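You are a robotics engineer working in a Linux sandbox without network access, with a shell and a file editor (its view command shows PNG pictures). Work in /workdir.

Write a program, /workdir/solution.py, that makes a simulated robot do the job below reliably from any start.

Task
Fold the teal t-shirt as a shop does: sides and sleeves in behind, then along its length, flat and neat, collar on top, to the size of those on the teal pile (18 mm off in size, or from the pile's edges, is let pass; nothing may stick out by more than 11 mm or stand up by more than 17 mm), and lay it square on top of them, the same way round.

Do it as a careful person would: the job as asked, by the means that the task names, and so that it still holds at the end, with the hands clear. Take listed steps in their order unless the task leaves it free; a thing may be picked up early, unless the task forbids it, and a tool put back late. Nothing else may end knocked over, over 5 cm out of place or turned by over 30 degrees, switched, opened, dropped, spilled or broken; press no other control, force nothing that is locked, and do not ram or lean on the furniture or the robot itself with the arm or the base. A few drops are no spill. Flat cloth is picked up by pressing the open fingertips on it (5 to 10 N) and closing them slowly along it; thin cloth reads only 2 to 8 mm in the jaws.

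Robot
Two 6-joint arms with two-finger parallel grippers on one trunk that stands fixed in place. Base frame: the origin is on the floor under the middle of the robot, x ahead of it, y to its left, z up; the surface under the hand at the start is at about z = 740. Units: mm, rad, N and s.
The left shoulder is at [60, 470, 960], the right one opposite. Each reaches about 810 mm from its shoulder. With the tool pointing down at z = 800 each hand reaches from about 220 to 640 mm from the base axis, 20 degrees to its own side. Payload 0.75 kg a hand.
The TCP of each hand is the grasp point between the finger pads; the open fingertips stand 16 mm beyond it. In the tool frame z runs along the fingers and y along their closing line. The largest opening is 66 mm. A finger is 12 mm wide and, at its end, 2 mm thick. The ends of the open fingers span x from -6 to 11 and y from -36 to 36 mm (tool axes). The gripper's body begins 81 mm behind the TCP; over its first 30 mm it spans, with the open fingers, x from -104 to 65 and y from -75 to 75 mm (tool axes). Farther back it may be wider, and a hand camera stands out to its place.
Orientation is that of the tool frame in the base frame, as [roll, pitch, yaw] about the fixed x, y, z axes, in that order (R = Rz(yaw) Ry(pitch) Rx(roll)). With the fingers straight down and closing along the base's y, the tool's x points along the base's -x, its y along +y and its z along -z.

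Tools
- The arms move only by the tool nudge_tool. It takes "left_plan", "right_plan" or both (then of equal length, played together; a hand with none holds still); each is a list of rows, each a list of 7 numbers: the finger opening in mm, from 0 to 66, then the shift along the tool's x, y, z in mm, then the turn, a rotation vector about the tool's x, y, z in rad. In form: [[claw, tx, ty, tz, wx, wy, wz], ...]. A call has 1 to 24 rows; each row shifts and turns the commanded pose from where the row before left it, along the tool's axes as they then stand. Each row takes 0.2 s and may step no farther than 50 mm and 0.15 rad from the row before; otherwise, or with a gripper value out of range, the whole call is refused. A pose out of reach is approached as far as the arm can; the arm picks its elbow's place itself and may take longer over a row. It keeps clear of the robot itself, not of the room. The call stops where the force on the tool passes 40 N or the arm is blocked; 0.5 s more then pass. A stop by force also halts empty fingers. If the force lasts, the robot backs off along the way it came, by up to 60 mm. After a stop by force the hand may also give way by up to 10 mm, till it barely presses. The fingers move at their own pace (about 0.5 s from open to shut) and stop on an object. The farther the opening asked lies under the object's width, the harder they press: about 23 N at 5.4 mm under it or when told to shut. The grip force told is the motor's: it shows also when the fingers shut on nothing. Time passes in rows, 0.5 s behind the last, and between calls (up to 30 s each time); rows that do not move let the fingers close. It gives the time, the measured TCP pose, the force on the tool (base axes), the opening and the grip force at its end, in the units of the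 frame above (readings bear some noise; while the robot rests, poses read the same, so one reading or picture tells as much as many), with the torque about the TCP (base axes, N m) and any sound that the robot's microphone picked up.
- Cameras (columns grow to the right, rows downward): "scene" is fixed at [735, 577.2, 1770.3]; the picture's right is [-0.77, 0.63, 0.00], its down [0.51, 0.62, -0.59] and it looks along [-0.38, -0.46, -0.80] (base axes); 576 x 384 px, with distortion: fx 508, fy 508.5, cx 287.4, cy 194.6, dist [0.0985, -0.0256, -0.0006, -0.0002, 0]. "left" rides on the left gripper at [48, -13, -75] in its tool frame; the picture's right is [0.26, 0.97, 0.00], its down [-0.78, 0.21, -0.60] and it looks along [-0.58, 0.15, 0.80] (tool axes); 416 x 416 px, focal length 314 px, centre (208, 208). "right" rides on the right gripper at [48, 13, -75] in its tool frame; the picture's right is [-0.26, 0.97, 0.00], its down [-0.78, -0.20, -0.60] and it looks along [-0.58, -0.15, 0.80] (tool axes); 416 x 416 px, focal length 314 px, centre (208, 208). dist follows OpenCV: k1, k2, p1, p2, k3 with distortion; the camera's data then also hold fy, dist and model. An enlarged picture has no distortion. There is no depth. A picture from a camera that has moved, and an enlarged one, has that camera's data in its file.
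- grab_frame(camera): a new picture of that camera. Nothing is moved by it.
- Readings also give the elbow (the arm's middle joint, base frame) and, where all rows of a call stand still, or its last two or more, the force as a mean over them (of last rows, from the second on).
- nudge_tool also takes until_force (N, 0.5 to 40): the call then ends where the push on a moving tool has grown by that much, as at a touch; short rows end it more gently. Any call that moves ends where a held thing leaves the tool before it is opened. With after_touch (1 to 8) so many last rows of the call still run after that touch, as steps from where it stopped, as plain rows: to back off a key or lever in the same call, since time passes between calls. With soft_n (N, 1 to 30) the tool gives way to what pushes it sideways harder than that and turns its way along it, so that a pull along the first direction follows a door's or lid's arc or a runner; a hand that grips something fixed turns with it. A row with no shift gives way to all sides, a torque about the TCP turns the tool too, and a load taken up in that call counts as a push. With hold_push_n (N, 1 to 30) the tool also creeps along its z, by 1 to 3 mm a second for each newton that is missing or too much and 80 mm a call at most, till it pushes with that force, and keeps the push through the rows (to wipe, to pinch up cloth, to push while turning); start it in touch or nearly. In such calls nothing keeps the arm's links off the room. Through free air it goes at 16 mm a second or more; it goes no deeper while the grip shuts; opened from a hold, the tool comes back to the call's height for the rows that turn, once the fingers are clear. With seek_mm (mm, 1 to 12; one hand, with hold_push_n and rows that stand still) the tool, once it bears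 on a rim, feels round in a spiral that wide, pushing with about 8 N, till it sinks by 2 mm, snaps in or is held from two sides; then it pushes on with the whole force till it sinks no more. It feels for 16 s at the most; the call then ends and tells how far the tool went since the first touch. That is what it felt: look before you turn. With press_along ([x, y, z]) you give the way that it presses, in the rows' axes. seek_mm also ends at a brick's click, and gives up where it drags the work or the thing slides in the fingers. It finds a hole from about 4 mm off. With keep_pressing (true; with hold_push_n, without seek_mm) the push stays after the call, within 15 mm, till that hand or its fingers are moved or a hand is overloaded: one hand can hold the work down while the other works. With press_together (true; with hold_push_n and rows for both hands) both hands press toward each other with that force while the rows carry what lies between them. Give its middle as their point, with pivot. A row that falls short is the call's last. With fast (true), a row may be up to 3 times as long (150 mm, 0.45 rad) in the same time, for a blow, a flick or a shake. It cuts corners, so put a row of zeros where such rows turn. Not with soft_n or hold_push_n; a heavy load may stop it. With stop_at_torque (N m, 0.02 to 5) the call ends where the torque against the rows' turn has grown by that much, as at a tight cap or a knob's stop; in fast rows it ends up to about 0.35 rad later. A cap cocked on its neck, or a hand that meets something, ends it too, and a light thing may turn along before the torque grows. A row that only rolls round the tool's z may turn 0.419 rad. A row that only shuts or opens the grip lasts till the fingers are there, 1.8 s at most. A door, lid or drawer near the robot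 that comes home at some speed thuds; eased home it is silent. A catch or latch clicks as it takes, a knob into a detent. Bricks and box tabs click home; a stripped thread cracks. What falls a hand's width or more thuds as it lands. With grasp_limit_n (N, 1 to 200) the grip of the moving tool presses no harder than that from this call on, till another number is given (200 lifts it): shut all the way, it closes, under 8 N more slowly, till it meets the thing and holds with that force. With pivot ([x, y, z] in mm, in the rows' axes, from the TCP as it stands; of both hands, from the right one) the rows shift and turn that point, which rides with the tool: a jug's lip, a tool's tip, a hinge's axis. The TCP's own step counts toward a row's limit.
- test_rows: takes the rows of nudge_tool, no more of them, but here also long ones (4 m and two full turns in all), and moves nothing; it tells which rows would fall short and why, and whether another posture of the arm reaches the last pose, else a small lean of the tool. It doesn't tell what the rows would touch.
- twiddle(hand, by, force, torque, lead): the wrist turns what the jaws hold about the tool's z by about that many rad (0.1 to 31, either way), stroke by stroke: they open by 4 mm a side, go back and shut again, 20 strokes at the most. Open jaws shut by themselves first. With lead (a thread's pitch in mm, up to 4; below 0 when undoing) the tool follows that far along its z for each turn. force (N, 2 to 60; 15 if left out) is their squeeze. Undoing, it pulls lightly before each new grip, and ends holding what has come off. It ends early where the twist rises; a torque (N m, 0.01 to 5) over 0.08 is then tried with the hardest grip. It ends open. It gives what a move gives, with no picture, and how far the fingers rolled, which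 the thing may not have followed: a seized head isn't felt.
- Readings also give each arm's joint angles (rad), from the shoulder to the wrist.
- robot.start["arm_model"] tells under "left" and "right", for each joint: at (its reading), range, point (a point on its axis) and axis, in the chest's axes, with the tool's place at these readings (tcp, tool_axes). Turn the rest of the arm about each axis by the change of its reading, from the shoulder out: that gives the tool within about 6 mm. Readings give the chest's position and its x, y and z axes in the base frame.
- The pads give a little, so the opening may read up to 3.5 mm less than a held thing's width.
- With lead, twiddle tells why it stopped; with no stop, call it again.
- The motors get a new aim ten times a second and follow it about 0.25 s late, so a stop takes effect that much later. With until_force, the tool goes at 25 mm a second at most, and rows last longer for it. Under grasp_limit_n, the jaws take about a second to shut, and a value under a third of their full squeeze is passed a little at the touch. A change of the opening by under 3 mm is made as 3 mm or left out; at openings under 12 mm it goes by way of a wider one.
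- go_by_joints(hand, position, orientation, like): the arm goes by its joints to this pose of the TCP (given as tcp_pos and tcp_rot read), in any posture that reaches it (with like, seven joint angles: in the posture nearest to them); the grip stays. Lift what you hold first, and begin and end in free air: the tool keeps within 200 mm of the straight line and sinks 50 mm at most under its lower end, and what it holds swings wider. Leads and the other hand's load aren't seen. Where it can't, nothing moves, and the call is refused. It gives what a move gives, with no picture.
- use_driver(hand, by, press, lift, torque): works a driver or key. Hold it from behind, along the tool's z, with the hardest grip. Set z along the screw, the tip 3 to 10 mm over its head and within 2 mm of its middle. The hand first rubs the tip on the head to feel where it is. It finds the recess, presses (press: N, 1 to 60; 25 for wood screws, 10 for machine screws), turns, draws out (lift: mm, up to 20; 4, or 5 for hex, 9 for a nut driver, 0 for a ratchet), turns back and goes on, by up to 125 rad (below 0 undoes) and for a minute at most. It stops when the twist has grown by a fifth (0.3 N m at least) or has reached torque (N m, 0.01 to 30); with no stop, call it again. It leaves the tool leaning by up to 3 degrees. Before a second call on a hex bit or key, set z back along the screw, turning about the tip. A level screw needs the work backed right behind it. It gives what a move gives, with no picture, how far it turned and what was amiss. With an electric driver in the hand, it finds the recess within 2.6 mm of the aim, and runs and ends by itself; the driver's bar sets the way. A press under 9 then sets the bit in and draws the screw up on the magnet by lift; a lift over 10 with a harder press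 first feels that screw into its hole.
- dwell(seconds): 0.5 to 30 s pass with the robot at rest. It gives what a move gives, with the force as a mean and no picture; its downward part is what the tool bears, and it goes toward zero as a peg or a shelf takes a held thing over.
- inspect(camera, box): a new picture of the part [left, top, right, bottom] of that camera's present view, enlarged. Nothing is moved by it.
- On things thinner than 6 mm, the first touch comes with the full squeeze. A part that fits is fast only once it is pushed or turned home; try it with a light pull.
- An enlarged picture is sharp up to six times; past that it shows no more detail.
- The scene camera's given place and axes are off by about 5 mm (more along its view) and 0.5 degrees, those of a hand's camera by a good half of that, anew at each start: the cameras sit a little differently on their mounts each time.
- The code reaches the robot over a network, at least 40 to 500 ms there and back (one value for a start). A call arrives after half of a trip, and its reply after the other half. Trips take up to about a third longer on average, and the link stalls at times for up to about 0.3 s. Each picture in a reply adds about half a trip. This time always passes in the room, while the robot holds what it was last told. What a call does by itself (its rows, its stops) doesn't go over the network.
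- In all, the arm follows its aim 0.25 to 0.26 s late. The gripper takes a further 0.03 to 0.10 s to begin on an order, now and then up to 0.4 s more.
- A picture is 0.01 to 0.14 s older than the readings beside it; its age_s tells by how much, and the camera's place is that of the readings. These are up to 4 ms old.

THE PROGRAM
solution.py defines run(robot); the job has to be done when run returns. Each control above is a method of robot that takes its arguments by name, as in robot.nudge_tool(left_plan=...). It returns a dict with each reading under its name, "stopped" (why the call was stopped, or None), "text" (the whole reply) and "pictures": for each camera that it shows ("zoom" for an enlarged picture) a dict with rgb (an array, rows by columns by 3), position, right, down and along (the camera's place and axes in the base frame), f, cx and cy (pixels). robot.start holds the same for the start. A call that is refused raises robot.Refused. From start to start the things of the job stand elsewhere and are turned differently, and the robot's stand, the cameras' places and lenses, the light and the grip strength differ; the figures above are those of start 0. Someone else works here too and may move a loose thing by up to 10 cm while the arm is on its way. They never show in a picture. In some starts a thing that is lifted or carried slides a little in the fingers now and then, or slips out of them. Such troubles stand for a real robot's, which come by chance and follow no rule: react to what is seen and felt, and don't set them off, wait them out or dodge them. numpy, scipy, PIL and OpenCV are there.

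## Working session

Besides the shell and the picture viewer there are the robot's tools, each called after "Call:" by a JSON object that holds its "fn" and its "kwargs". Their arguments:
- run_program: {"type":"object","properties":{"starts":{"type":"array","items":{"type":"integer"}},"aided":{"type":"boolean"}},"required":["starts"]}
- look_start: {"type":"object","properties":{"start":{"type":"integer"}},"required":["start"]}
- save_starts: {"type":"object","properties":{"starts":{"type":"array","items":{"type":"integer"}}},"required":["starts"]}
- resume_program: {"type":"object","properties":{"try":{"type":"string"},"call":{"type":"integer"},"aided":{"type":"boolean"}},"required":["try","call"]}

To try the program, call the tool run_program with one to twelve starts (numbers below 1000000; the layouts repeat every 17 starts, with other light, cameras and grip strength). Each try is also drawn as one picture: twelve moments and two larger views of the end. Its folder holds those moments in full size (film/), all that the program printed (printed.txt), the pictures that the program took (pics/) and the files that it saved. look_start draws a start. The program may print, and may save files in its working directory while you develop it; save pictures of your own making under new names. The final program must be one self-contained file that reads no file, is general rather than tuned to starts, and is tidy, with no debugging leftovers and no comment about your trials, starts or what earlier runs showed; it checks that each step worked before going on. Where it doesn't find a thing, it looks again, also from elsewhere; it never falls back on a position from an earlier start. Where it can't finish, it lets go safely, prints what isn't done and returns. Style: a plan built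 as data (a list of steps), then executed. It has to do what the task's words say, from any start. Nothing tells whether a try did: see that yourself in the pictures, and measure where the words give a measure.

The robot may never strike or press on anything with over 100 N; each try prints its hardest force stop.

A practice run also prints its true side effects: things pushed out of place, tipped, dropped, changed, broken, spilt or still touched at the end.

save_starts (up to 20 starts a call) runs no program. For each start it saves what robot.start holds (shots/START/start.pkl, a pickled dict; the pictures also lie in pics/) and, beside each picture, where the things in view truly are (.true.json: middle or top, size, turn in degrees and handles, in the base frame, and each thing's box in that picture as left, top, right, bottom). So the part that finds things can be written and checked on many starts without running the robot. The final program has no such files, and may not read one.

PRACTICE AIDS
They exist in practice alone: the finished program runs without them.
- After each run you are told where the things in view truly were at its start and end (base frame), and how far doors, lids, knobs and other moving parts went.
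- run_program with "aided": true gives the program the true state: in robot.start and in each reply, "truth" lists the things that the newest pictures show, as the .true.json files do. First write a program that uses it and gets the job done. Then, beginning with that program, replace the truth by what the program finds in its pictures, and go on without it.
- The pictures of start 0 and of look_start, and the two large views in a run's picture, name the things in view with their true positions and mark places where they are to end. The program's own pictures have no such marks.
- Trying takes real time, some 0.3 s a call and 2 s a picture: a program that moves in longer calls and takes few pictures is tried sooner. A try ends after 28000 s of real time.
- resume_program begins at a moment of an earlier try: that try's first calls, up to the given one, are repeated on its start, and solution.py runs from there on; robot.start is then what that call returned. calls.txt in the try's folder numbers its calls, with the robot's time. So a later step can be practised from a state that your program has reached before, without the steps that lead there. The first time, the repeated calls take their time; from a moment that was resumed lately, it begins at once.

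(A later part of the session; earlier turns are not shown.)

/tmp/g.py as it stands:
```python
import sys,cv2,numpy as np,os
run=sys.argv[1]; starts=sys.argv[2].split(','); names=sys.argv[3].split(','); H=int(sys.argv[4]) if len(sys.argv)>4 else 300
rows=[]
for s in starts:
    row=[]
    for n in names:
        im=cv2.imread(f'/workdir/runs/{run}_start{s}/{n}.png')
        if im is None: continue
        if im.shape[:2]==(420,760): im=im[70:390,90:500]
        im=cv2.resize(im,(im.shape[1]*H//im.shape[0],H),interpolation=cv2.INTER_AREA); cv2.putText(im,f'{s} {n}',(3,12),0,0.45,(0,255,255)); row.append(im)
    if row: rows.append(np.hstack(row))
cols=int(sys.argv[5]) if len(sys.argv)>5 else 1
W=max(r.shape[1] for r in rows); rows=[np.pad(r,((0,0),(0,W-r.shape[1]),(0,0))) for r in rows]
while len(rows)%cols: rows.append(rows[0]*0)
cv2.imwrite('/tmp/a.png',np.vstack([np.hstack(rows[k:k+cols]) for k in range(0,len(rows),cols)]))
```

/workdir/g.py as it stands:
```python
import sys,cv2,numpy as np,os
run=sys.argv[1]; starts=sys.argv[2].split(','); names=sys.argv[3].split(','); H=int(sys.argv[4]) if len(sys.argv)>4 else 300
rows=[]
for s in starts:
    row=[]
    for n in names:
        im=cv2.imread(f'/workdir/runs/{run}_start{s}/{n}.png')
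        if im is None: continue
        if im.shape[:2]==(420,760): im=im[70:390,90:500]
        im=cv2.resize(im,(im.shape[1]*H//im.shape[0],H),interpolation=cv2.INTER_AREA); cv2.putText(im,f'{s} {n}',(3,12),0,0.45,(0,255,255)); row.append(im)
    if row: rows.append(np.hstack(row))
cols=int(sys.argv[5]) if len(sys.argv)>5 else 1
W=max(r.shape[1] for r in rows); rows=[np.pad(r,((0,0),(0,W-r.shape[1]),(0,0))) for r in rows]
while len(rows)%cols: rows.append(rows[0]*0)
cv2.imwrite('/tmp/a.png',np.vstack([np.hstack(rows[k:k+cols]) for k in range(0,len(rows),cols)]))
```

```bash
cd /workdir; for s in 0 1 2 4 5 6 7 9 11 13 15 16; do echo "== $s"; grep -E "^(M4|M5|F0|F1|FOLD|TILT|PACKET|TROUBLE|CRASH|FETCHED)|Error" runs/018_start$s/log.txt | cut -c1-230; done; tail -20 runs/018_start0/log.txt | cut -c1-250;  python3 g.py 018 0,1,2,4,5,6 m4,m5,f0,f1,g0,g1,g1z 240 2>/dev/null
```

```text
== 0
M4 346 128112.0 [276. 172.] [ 282. -174.]
M5 [247.  34.] [ 0.997 -0.082] [356. 352. 351. 351. 353. 353. 353.] 477 [313.   2.]
F0 [297. 127.] [-0.106  0.994] [ 2.  2. -0. -0. -0. -0. -1. -0. -1. -1.  1.  1.  1.  1. -1.  0.  0.  0.  2.  2.] [277. 276. 275. 272. 273. 273. 272. 273. 273.] [-251.  229.] [ -88. -101.]
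CRASH Traceback (most recent call last):
== 1
M4 336 121428.0 [284. 166.] [ 284. -170.]
M5 [253.  27.] [ 0.995 -0.105] [346. 346. 346. 346. 346. 344. 344.] 465 [305.   0.]
F0 [301. 128.] [-0.098  0.995] [ 1.  1.  1.  1.  1. -1. -1. -1. -1. -1.  1. -1.  1.  1.  1. -1. -1. -0.  1. -0.] [266. 267. 267. 267. 265. 265. 266. 267. 267.] [-248.  231.] [-86. -90.]
F1 [ 418. -110.] [-0.078  0.997] [187. 187. 186. 185. 183. 183. 185. 185. 187. 189. 191. 193. 195. 195. 195. 197. 195.] [ -0. 478.] [165.   1.]
FOLD skew -0.008 length 263 half 55 lean 0.59 end [295.  44.]
TILT -0.15
PACKET g0 [412.    70.     0.25] len [-140.  115.] edges [ -99. -113. -125. -137. -148. -154. -109.] [106. 119. 123. 131. 141. 109. 112.] emblem [-45. -13.]
FETCHED [ 402.29 -219.37    0.35] [ 412.   -217.68    0.3 ] 9
TROUBLE fold the shirt along its length onto the pile the fingers did not get the cloth
== 2
M4 330 87060.0 [322. 138.] [ 430. -174.]
M5 [234.  17.] [ 0.968 -0.253] [283. 335. 318. 332. 366. 391. 415.] 492 None
TROUBLE lay it flat by its hem the shirt does not lie flat
TROUBLE lay the shirt out by its sleeves stopped in row 11 (left hand): the held thing left the tool; the commanded pose is now the measured one
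== 4
M4 344 127124.0 [268. 174.] [ 264. -170.]
M5 [252.  37.] [ 0.994 -0.108] [357. 355. 354. 354. 355. 354. 356.] 476 [312.   4.]
F0 [302. 128.] [-0.132  0.991] [ 2.  1. -0. -1. -1. -1.  0.  1.  1.  0. -0. -1. -0. -0. -1. -1. -0.  1.  2.  2.] [268. 268. 266. 263. 262. 262. 262. 262. 260.] [-246.  239.] [-83. -98.]
F1 [ 434. -101.] [-0.151  0.989] [201. 194. 194. 191. 188. 186. 184. 185. 186. 185. 185. 184. 183. 181. 182. 184. 187.] [ -0. 482.] [167.  -3.]
FOLD skew 0.013 length 264 half 46 lean 0.65 end [296.  39.]
TILT -0.15
PACKET g0 [412.    70.     0.25] len [-144.   98.] edges [-105. -122. -135. -138. -142. -127.  -74.] [107. 109. 104. 113. 113. 108.  88.] emblem [-52.  -3.]
FETCHED [ 331.12 -412.53    1.33] [ 412.   -217.68    0.3 ] 197
TROUBLE slide the pile within reach the pile did not come near enough
== 5
M4 334 125480.0 [274. 172.] [ 274. -162.]
M5 [250.  27.] [ 0.995 -0.101] [347. 350. 348. 348. 348. 348. 350.] 469 [306.   1.]
F0 [295. 127.] [-0.117  0.993] [ 2.  2.  2. -1. -1. -1. -3. -2. -2. -1.  1.  3.  2.  0.  2. -1. -1. -1. -2.  0.] [280. 280. 276. 278. 275. 274. 274. 274. 275.] [-248.  229.] [-84. -99.]
F1 [ 424. -109.] [-0.135  0.991] [184. 186. 217. 218. 200. 180. 170. 174. 178. 187. 186. 189. 190. 190. 192. 192. 192.] [ -0. 481.] [168.  -5.]
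FETCHED [ 392.18 -267.46    0.18] [ 395.   -260.71    0.2 ] 6
FOLD skew -0.065 length 243 half 49 lean 0.63 end [ 284. -283.]
TILT 0.2
PACKET g1 [ 392.18 -267.46    0.18] len [-133.  109.] edges [ -94. -101. -107. -113. -122. -122.  -95.] [ 96. 105. 114. 116. 116. 116. 108.] emblem [-58.  -6.]
== 6
M4 338 128932.0 [280. 158.] [ 278. -180.]
M5 [259.  32.] [ 0.999 -0.047] [350. 348. 348. 348. 350. 350. 352.] 467 [310.   4.]
F0 [298. 127.] [-0.113  0.994] [ 2.  4.  2.  1. -1. -1. -2. -2. -2. -2. -0. -1.  1.  0.  1.  0.  2.  2.  2. -1.] [272. 271. 269. 268. 267. 268. 266. 264. 262.] [-256.  223.] [ -98. -101.]
F1 [ 421. -117.] [-0.117  0.993] [188. 186. 186. 182. 181. 178. 176. 176. 175. 176. 179. 181. 183. 186. 191. 194. 193.] [  0. 481.] [165.  -9.]
FOLD skew -0.028 length 266 half 34 lean 0.74 end [296.  36.]
TILT -0.1
PACKET g0 [412.    70.     0.25] len [-148.  109.] edges [-114. -129. -141. -153. -161. -141.  -90.] [ 98. 106. 111. 116. 106.  79.  54.] emblem [-49. -15.]
FETCHED [ 397.14 -232.34    0.38] [ 412.   -229.68    0.3 ] 14
FOLD skew 0.054 length 236 half 31 lean 0.76 end [ 300. -275.]
TILT 0.05
PACKET g1 [ 397.14 -232.34    0.38] len [-141.  115.] edges [-102. -109. -113. -119. -129. -136. -113.] [ 90.  95.  97.  99. 107. 103.  94.] emblem [-44. -24.]
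== 7
M4 340 132396.0 [278. 182.] [ 270. -158.]
M5 [256.  32.] [ 0.996 -0.091] [345. 346. 348. 349. 352. 351. 351.] 468 [302.  -5.]
F0 [300. 128.] [-0.131  0.991] [ 4.  2.  1. -0. -1. -1. -1. -1. -1. -1. -0.  1.  0. -0. -1. -0.  0.  1.  1.  0.] [264. 264. 262. 261. 260. 261. 262. 260. 261.] [-246.  231.] [-82. -92.]
F1 [ 434. -100.] [-0.116  0.993] [203. 200. 197. 196. 193. 192. 192. 190. 191. 190. 190. 192. 192. 192. 191. 190. 185.] [  0. 477.] [167.  -1.]
FETCHED [ 405.96 -253.11    0.22] [ 395.   -252.71    0.2 ] 9
FOLD skew -0.021 length 247 half 49 lean 0.63 end [ 296. -271.]
TILT 0.25
PACKET g1 [ 405.96 -253.11    0.22] len [-139.  111.] edges [-106. -111. -113. -116. -121. -125. -106.] [102. 106. 111. 115. 119. 119. 119.] emblem [-61. -23.]
== 9
M4 344 122244.0 [296. 170.] [ 294. -174.]
M5 [252.  25.] [ 0.999 -0.043] [340. 342. 344. 346. 348. 350. 348.] 471 [310.  -4.]
F0 [294. 127.] [-0.127  0.992] [ 1.  0.  2. -1. -1. -2. -0. -1. -1. -2.  1.  1.  1. -0. -1.  1.  1. -0.  1.  1.] [268. 266. 266. 265. 266. 266. 264. 266. 262.] [-252.  221.] [-92. -95.]
F1 [ 421. -113.] [-0.139  0.99 ] [192. 190. 188. 185. 179. 176. 176. 175. 174. 178. 179. 180. 182. 184. 186. 190. 188.] [ -0. 475.] [164.  -2.]
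FOLD skew 0.012 length 263 half 49 lean 0.63 end [296.  40.]
TILT -0.15
PACKET g0 [412.    70.     0.25] len [-144.  119.] edges [ -86. -107. -125. -136. -144. -151. -111.] [104. 114. 121. 129. 124.  96.  98.] emblem [-42.  -2.]
FETCHED [ 441.8  -263.85    0.33] [ 412.   -213.68    0.3 ] 52
TROUBLE slide the pile within reach the pile did not come near enough
== 11
M4 342 131552.0 [292. 212.] [ 276. -130.]
M5 [253.  33.] [ 0.997 -0.072] [351. 350. 349. 351. 353. 354. 355.] 473 [308.  -5.]
F0 [297. 127.] [-0.109  0.994] [ 0.  1.  0. -1.  0.  0.  0. -0. -0.  1. -1. -1. -1.  0. -1. -1. -0.  1.  2.  2.] [266. 266. 265. 264. 262. 263. 265. 266. 264.] [-249.  229.] [-86. -94.]
F1 [ 425. -109.] [-0.104  0.995] [197. 199. 199. 198. 195. 195. 197. 198. 197. 195. 197. 198. 198. 200. 202. 203. 201.] [  0. 477.] [165.   1.]
FETCHED [ 388.06 -274.62    0.26] [ 395.   -262.71    0.2 ] 13
FOLD skew -0.018 length 246 half 45 lean 0.66 end [ 280. -298.]
TILT 0.0
PACKET g1 [ 388.06 -274.62    0.26] len [-133.  111.] edges [ -96. -100. -103. -107. -111. -113. -106.] [ 96.  98. 104. 109. 110. 112.  92.] emblem [-53.  -5.]
TROUBLE slide the pile back the pile is not back in its place
== 13
M4 342 118128.0 [302. 182.] [ 284. -160.]
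M5 [254.  30.] [ 0.995 -0.096] [344. 346. 347. 348. 348. 350. 351.] 470 [307.  -9.]
F0 [301. 128.] [-0.117  0.993] [ 2.  1.  1.  1.  0.  0. -0. -1. -1. -1. -0. -0. -0. -1. -1.  0.  0.  2.  2.  1.] [275. 274. 272. 272. 272. 270. 270. 268. 265.] [-249.  230.] [-87. -96.]
F1 [ 423. -108.] [-0.114  0.993] [185. 188. 185. 182. 180. 179. 179. 179. 178. 180. 181. 182. 183. 187. 187. 190. 189.] [ -0. 479.] [167.  -3.]
FOLD skew -0.011 length 264 half 44 lean 0.67 end [296.  39.]
TILT -0.1
PACKET g0 [412.    70.     0.25] len [-145.  119.] edges [-105. -122. -138. -149. -156. -153. -107.] [ 99. 109. 115. 121. 116. 107.  83.] emblem [-43. -14.]
FETCHED [ 414.14 -233.34    0.38] [ 412.   -225.68    0.3 ] 9
TROUBLE fold the shirt along its length onto the pile the fingers did not get the cloth
== 15
M4 332 120792.0 [282. 176.] [ 272. -156.]
M5 [243.  24.] [ 0.998 -0.06 ] [350. 343. 345. 347. 349. 350. 351.] 482 [317.  -0.]
F0 [301. 128.] [-0.038  0.999] [11.  5.  4.  1.  1. -2. -3. -4. -4. -5. -2. -1.  0. -0.  1.  0.  2.  5.  6.  7.] [272. 272. 268. 268. 264. 264. 264. 260. 260.] [-245.  238.] [ -82. -102.]
F1 [ 414. -114.] [-0.053  0.999] [210. 209. 203. 202. 199. 198. 196. 195. 196. 194. 196. 194. 196. 196. 198. 196. 192.] [ -0. 479.] [167.  -6.]
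FETCHED [ 386.73 -273.38    0.17] [ 395.   -264.71    0.2 ] 10
FOLD skew -0.04 length 244 half 59 lean 0.55 end [ 277. -285.]
TILT 0.25
TROUBLE fold the shirt along its length onto the pile the cloth does not lie where it was laid
== 16
M4 346 128780.0 [278. 174.] [ 276. -172.]
M5 [255.  31.] [ 0.997 -0.071] [349. 347. 347. 349. 349. 350. 350.] 472 [307.   3.]
F0 [304. 128.] [-0.129  0.992] [ 5.  2.  2.  1. -1. -2. -1. -1. -2. -2. -1. -1. -0. -0.  1.  0.  2.  3.  3.  4.] [264. 264. 262. 262. 260. 260. 260. 260. 260.] [-245.  235.] [-80. -93.]
F1 [ 432. -102.] [-0.135  0.991] [200. 196. 190. 188. 188. 187. 188. 188. 188. 188. 187. 189. 190. 190. 192. 192. 188.] [  0. 478.] [166.   1.]
FOLD skew -0.055 length 265 half 40 lean 0.69 end [295.  41.]
TILT -0.1
PACKET g0 [412.    70.     0.25] len [-145.  103.] edges [-114. -127. -139. -147. -155. -151.  -92.] [107. 111. 116. 118. 119. 109.  73.] emblem [-56. -20.]
FETCHED [ 401.34 -227.34    0.34] [ 412.   -223.68    0.3 ] 9
FOLD skew -0.049 length 235 half 33 lean 0.74 end [ 302. -263.]
TILT 0.1
PACKET g1 [ 401.34 -227.34    0.34] len [-126.  130.] edges [ -91.  -99. -112. -118. -123. -126. -135.] [ 87.  91.  93.  95. 104. 107. 108.] emblem [-40. -30.]
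  File "solution.py", line 653, in grasp
    self.pinch(width, push, **poses)
    ~~~~~~~~~~^^^^^^^^^^^^^^^^^^^^^^
  File "solution.py", line 638, in pinch
    self.play({h: [(goal, width * share) for share in CLOSING] for h, goal in goals.items()},
    ~~~~~~~~~^^^^^^^^^^^^^^^^^^^^^^^^^^^^^^^^^^^^^^^^^^^^^^^^^^^^^^^^^^^^^^^^^^^^^^^^^^^^^^^^
              hold_push_n=push, press_along=[float(v) for v in down])
              ^^^^^^^^^^^^^^^^^^^^^^^^^^^^^^^^^^^^^^^^^^^^^^^^^^^^^^^
  File "solution.py", line 591, in play
    self.reading = self.robot.nudge_tool(**plans, **options)
                   ~~~~~~~~~~~~~~~~~~~~~^^^^^^^^^^^^^^^^^^^^
    return self._answer()
           ~~~~~~~~~~~~^^
Refused: row 1 steps farther than a row can; nothing moved

HOME None [ 518.41815186 -534.09655762   -0.13640245]
  TRUTH {'centre': [438.0, 116.0, 745.0], 'corners': [[278.0, 358.0, 747.0], [333.0, -98.0, 744.0], [687.0, 28.0, 741.0], [548.0, 386.0, 754.0]], 'top_z': 761.0, 'own_corners': [[548.0, 386.0, 754.0], [351.0, 358.0, 751.0], [442.0, 1.0, 741.0], [687.
```

View /tmp/a.png

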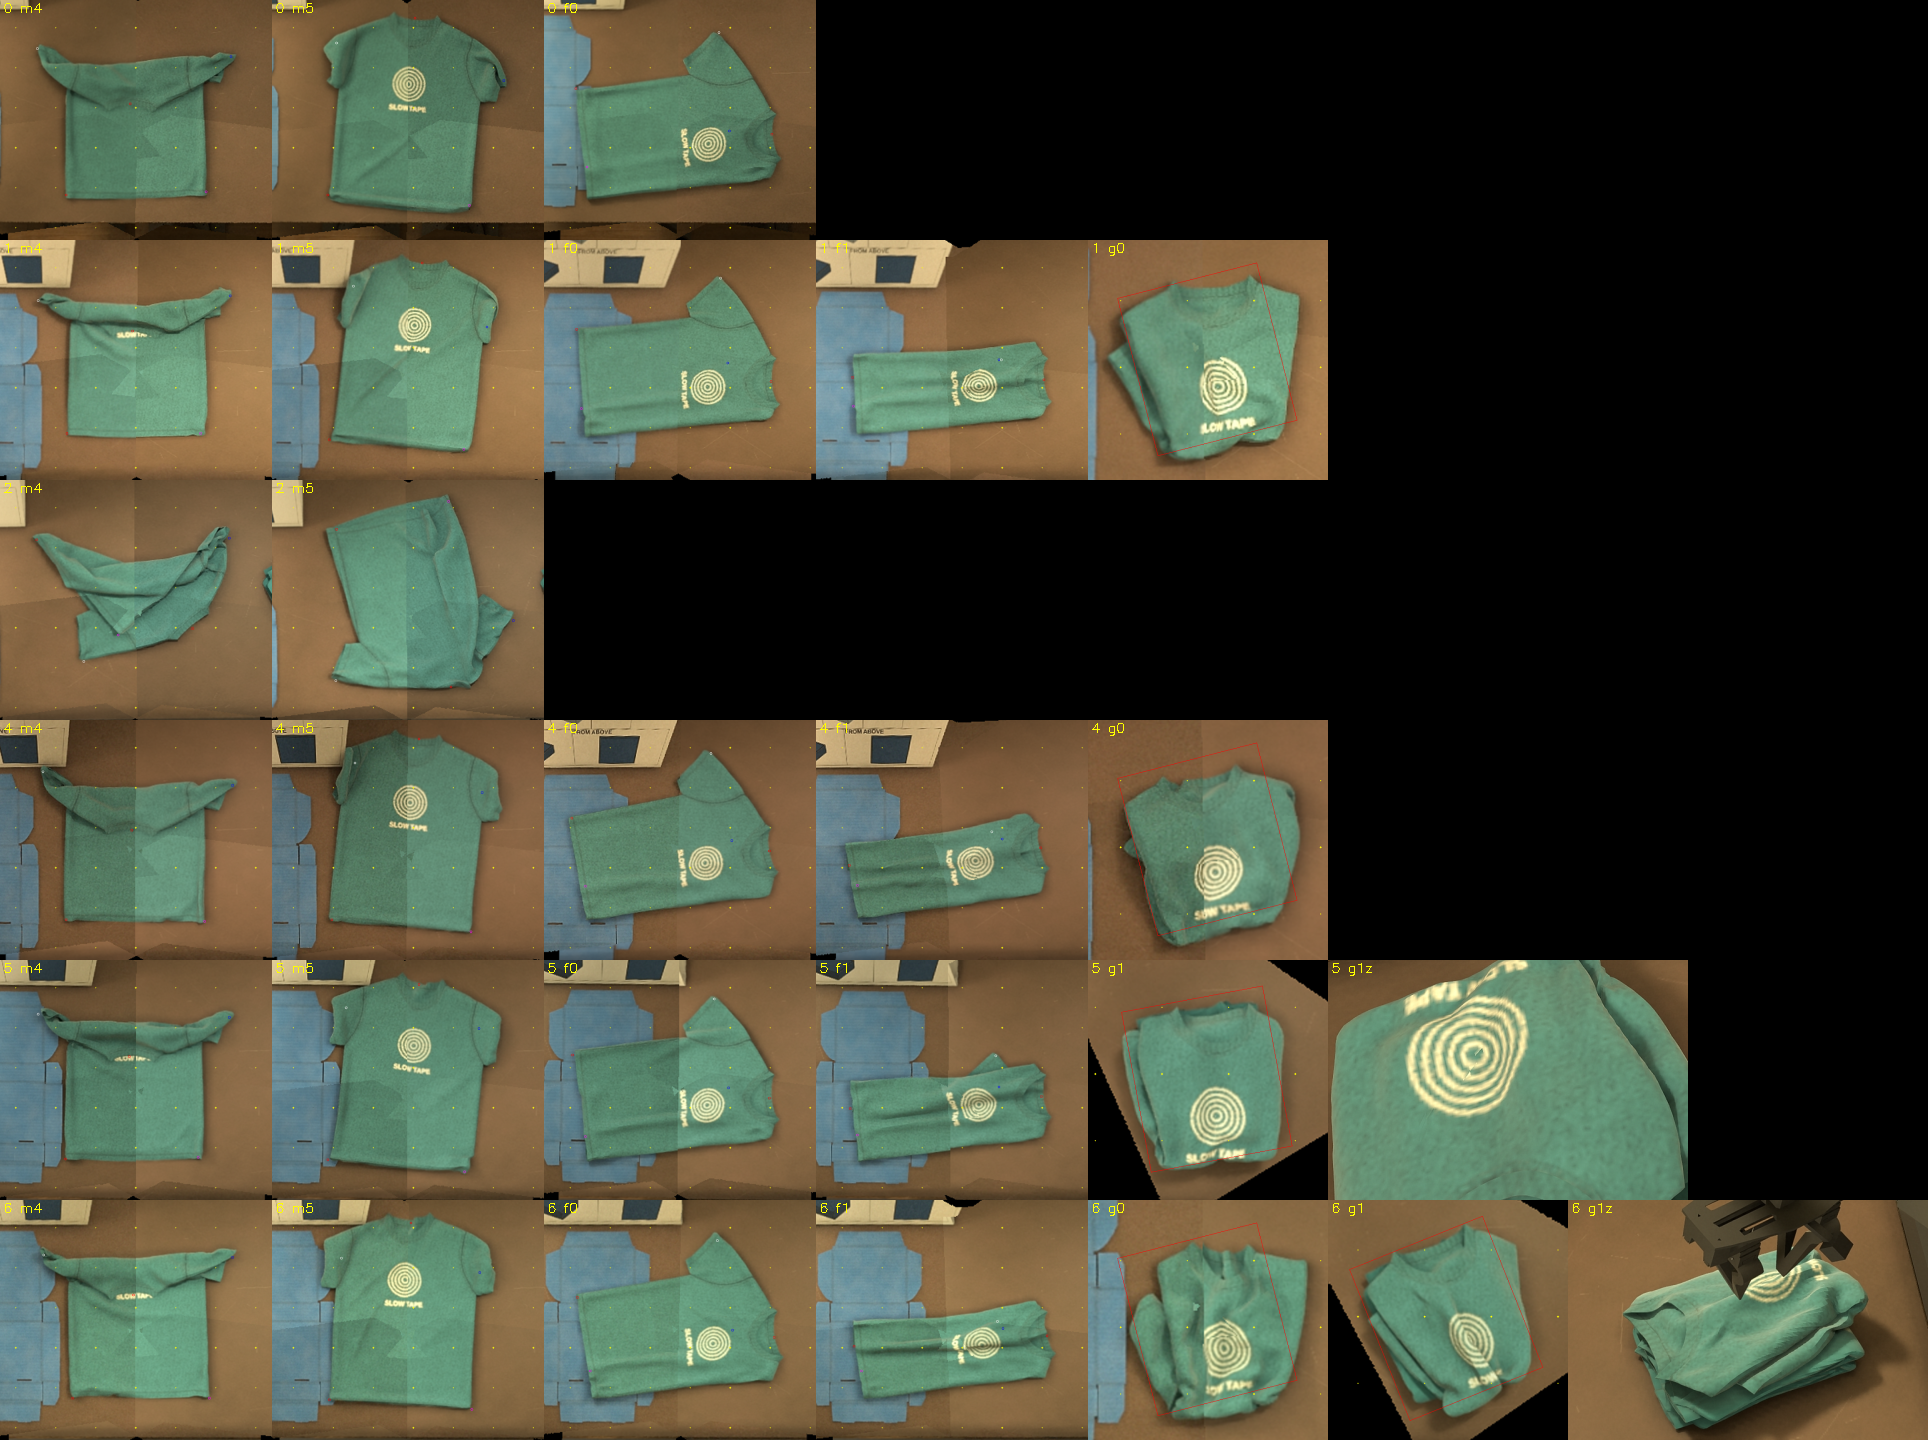

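```bash
cd /workdir; python3 g.py 018 7,9,11,13,15,16 f0,f1,g0,g1h,g1,g1z 260 2>/dev/null
```

```text
(no output)
```

View /tmp/a.png

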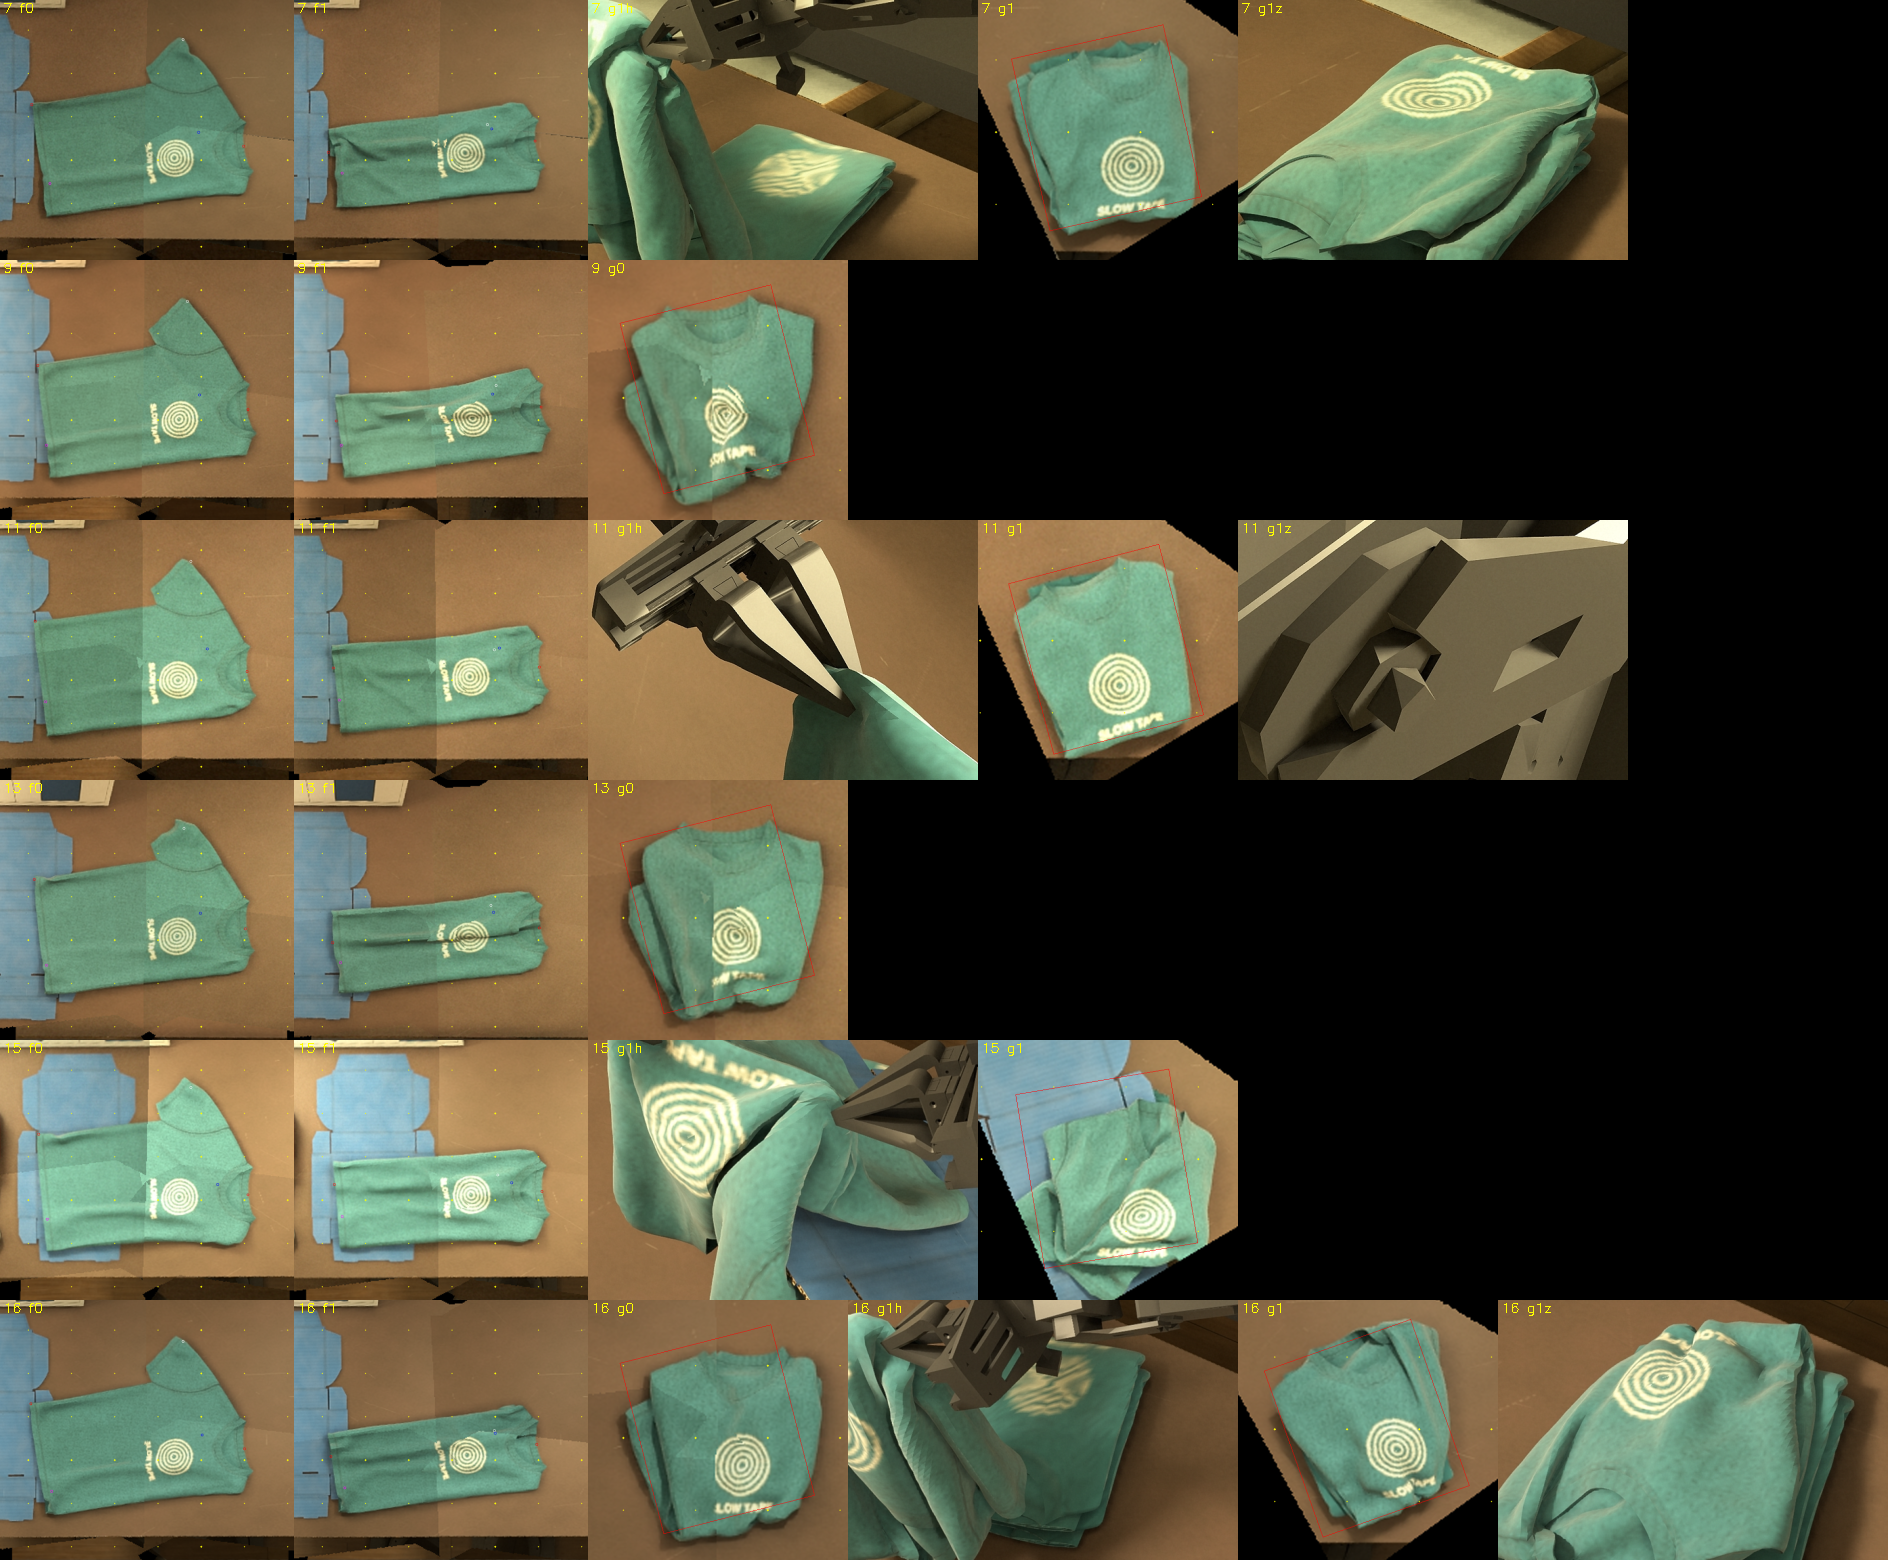

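```bash
cd /workdir; grep -B12 CRASH runs/018_start0/log.txt | cut -c1-260; for s in 5 7 11 6 16; do echo "== $s"; sed -n '/^PACKET g1/,$p' runs/018_start$s/log.txt | grep -E "TRUTH|SLAB|HOME" | cut -c1-420 | sed -n '1p;$p'; grep -B4 "^PACKET g1" runs/018_start$s/log.txt | grep SLAB; done
```

```text
  view 27 left
  view 28 right
 t 187.8   | l [ 486.  320. 1155.] [ 0.22 -0.88  1.17] err [9. 3. 8.] F [-2.8, -0.9, -1.4] gap 65.8 | r [ 487.  -66. 1143.] [ 0.22  0.87 -1.17] err [10. -1. -4.] F [-4.2, -2.1, -2.2] gap 66.0
  view 29 left
  view 30 right
  TRUTH {'centre': [438.0, 116.0, 745.0], 'corners': [[278.0, 358.0, 747.0], [333.0, -98.0, 744.0], [687.0, 28.0, 741.0], [548.0, 386.0, 754.0]], 'top_z': 761.0, 'own_corners': [[548.0, 386.0, 754.0], [351.0, 358.0, 751.0], [442.0, 1.0, 741.0], [687.0, 28.0, 7
F0 [297. 127.] [-0.106  0.994] [ 2.  2. -0. -0. -0. -0. -1. -0. -1. -1.  1.  1.  1.  1. -1.  0.  0.  0.  2.  2.] [277. 276. 275. 272. 273. 273. 272. 273. 273.] [-251.  229.] [ -88. -101.]
STEP tuck in the second side and sleeve
TAKE left [465. 358.] -1.46 0 [464.61 358.42 756.     0.    -0.    -1.46]
TAKE right [510. -71.] 1.68 0 [510.53 -72.68 755.92  -0.01   0.1    1.68]
 t 194.4   | l [478. 359. 844.] [ 0.01 -0.01 -1.46] err [17. -0. 13.] F [0.0, 0.8, 1.0] gap 39.8 | r [522. -76. 830.] [-0.02  0.1   1.67] err [14. -1. -1.] F [-6.1, -4.6, 0.9] gap 40.0
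 t 195.5   | l [479. 358. 789.] [ 0.01 -0.02 -1.46] err [18. -1. 15.] F [0.4, 0.3, 1.3] gap 39.8 | r [533. -66. 809.] [0.04 0.14 1.67] err [25. 10. 36.] F [-7.9, -7.5, 4.3] gap 40.0
CRASH Traceback (most recent call last):
== 5
  TRUTH g1z {'centre': [377.0, -263.0, 796.0], 'corners': [[266.0, -193.0, 792.0], [277.0, -364.0, 792.0], [484.0, -372.0, 778.0], [459.0, -137.0, 788.0]], 'top_z': 825.0, 'own_corners': [[468.0, -191.0, 788.0], [493.0, -292.0, 787.0], [429.0, -251.0, 802.0], [437.0, -198.0, 803.0]], 'lies_open': 0.28, 'neck': [491.0, -273.0, 787.0]}
  TRUTH {'centre': [414.0, -663.0, 795.0], 'corners': [[279.0, -710.0, 793.0], [469.0, -804.0, 780.0], [546.0, -586.0, 789.0], [349.0, -548.0, 795.0]], 'top_z': 824.0, 'own_corners': [[534.0, -640.0, 786.0], [504.0, -742.0, 787.0], [465.0, -677.0, 800.0], [499.0, -634.0, 801.0]], 'lies_open': 0.28, 'neck': [511.0, -725.0, 785.0]}
  SLAB [393.0, -259.0, 771.0] -79.0
  SLAB [406.0, -265.0, 750.0] -79.0
== 7
  TRUTH g1z {'centre': [394.0, -262.0, 794.0], 'corners': [[274.0, -193.0, 804.0], [293.0, -367.0, 794.0], [504.0, -372.0, 754.0], [470.0, -113.0, 788.0]], 'top_z': 821.0, 'own_corners': [[486.0, -140.0, 791.0], [490.0, -259.0, 802.0], [467.0, -252.0, 807.0], [450.0, -234.0, 787.0]], 'lies_open': 0.3, 'neck': [511.0, -275.0, 783.0]}
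  TRUTH {'centre': [385.0, -405.0, 794.0], 'corners': [[242.0, -437.0, 791.0], [468.0, -537.0, 787.0], [527.0, -329.0, 793.0], [323.0, -281.0, 804.0]], 'top_z': 821.0, 'own_corners': [[527.0, -351.0, 789.0], [466.0, -456.0, 800.0], [451.0, -437.0, 806.0], [446.0, -412.0, 787.0]], 'lies_open': 0.3, 'neck': [476.0, -481.0, 783.0]}
  SLAB [413.0, -251.0, 771.0] -77.0
  SLAB [426.0, -248.0, 750.0] -77.0
== 11
  TRUTH g1z {'centre': [374.0, -276.0, 797.0], 'corners': [[241.0, -218.0, 797.0], [291.0, -388.0, 796.0], [499.0, -370.0, 784.0], [439.0, -148.0, 790.0]], 'top_z': 823.0, 'own_corners': [[450.0, -248.0, 806.0], [488.0, -269.0, 790.0], [435.0, -245.0, 797.0], [423.0, -232.0, 792.0]], 'lies_open': 0.27, 'neck': [483.0, -246.0, 784.0]}
  TRUTH {'centre': [442.0, -280.0, 796.0], 'corners': [[319.0, -349.0, 797.0], [516.0, -418.0, 782.0], [556.0, -192.0, 791.0], [346.0, -171.0, 796.0]], 'top_z': 823.0, 'own_corners': [[522.0, -287.0, 804.0], [548.0, -322.0, 788.0], [510.0, -279.0, 798.0], [504.0, -261.0, 792.0]], 'lies_open': 0.27, 'neck': [554.0, -299.0, 783.0]}
  SLAB [390.0, -275.0, 771.0] -76.0
== 6
  TRUTH g1z {'centre': [382.0, -258.0, 795.0], 'corners': [[248.0, -243.0, 806.0], [323.0, -356.0, 803.0], [513.0, -345.0, 754.0], [441.0, -116.0, 795.0]], 'top_z': 830.0, 'own_corners': [[429.0, -164.0, 786.0], [484.0, -242.0, 787.0], [480.0, -251.0, 791.0], [419.0, -225.0, 799.0]], 'lies_open': 0.28, 'neck': [503.0, -212.0, 783.0]}
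  TRUTH {'centre': [542.0, -639.0, 794.0], 'corners': [[406.0, -621.0, 801.0], [481.0, -739.0, 799.0], [669.0, -723.0, 745.0], [605.0, -498.0, 791.0]], 'top_z': 827.0, 'own_corners': [[591.0, -545.0, 786.0], [645.0, -625.0, 786.0], [640.0, -635.0, 790.0], [579.0, -608.0, 799.0]], 'lies_open': 0.28, 'neck': [664.0, -596.0, 783.0]}
  SLAB [392.0, -230.0, 771.0] -67.0
  SLAB [404.0, -236.0, 750.0] -70.0
== 16
  TRUTH g1z {'centre': [408.0, -240.0, 798.0], 'corners': [[265.0, -215.0, 793.0], [316.0, -329.0, 798.0], [541.0, -333.0, 755.0], [449.0, -101.0, 807.0]], 'top_z': 831.0, 'own_corners': [[446.0, -176.0, 795.0], [479.0, -266.0, 783.0], [511.0, -264.0, 782.0], [467.0, -199.0, 800.0]], 'lies_open': 0.29, 'neck': [525.0, -192.0, 783.0]}
  TRUTH {'centre': [500.0, -510.0, 797.0], 'corners': [[354.0, -498.0, 792.0], [419.0, -609.0, 795.0], [643.0, -581.0, 753.0], [529.0, -367.0, 805.0]], 'top_z': 830.0, 'own_corners': [[532.0, -443.0, 794.0], [572.0, -530.0, 783.0], [604.0, -527.0, 782.0], [555.0, -464.0, 799.0]], 'lies_open': 0.28, 'neck': [611.0, -454.0, 782.0]}
  SLAB [400.0, -229.0, 771.0] -70.0
  SLAB [408.0, -223.0, 750.0] -71.0
```

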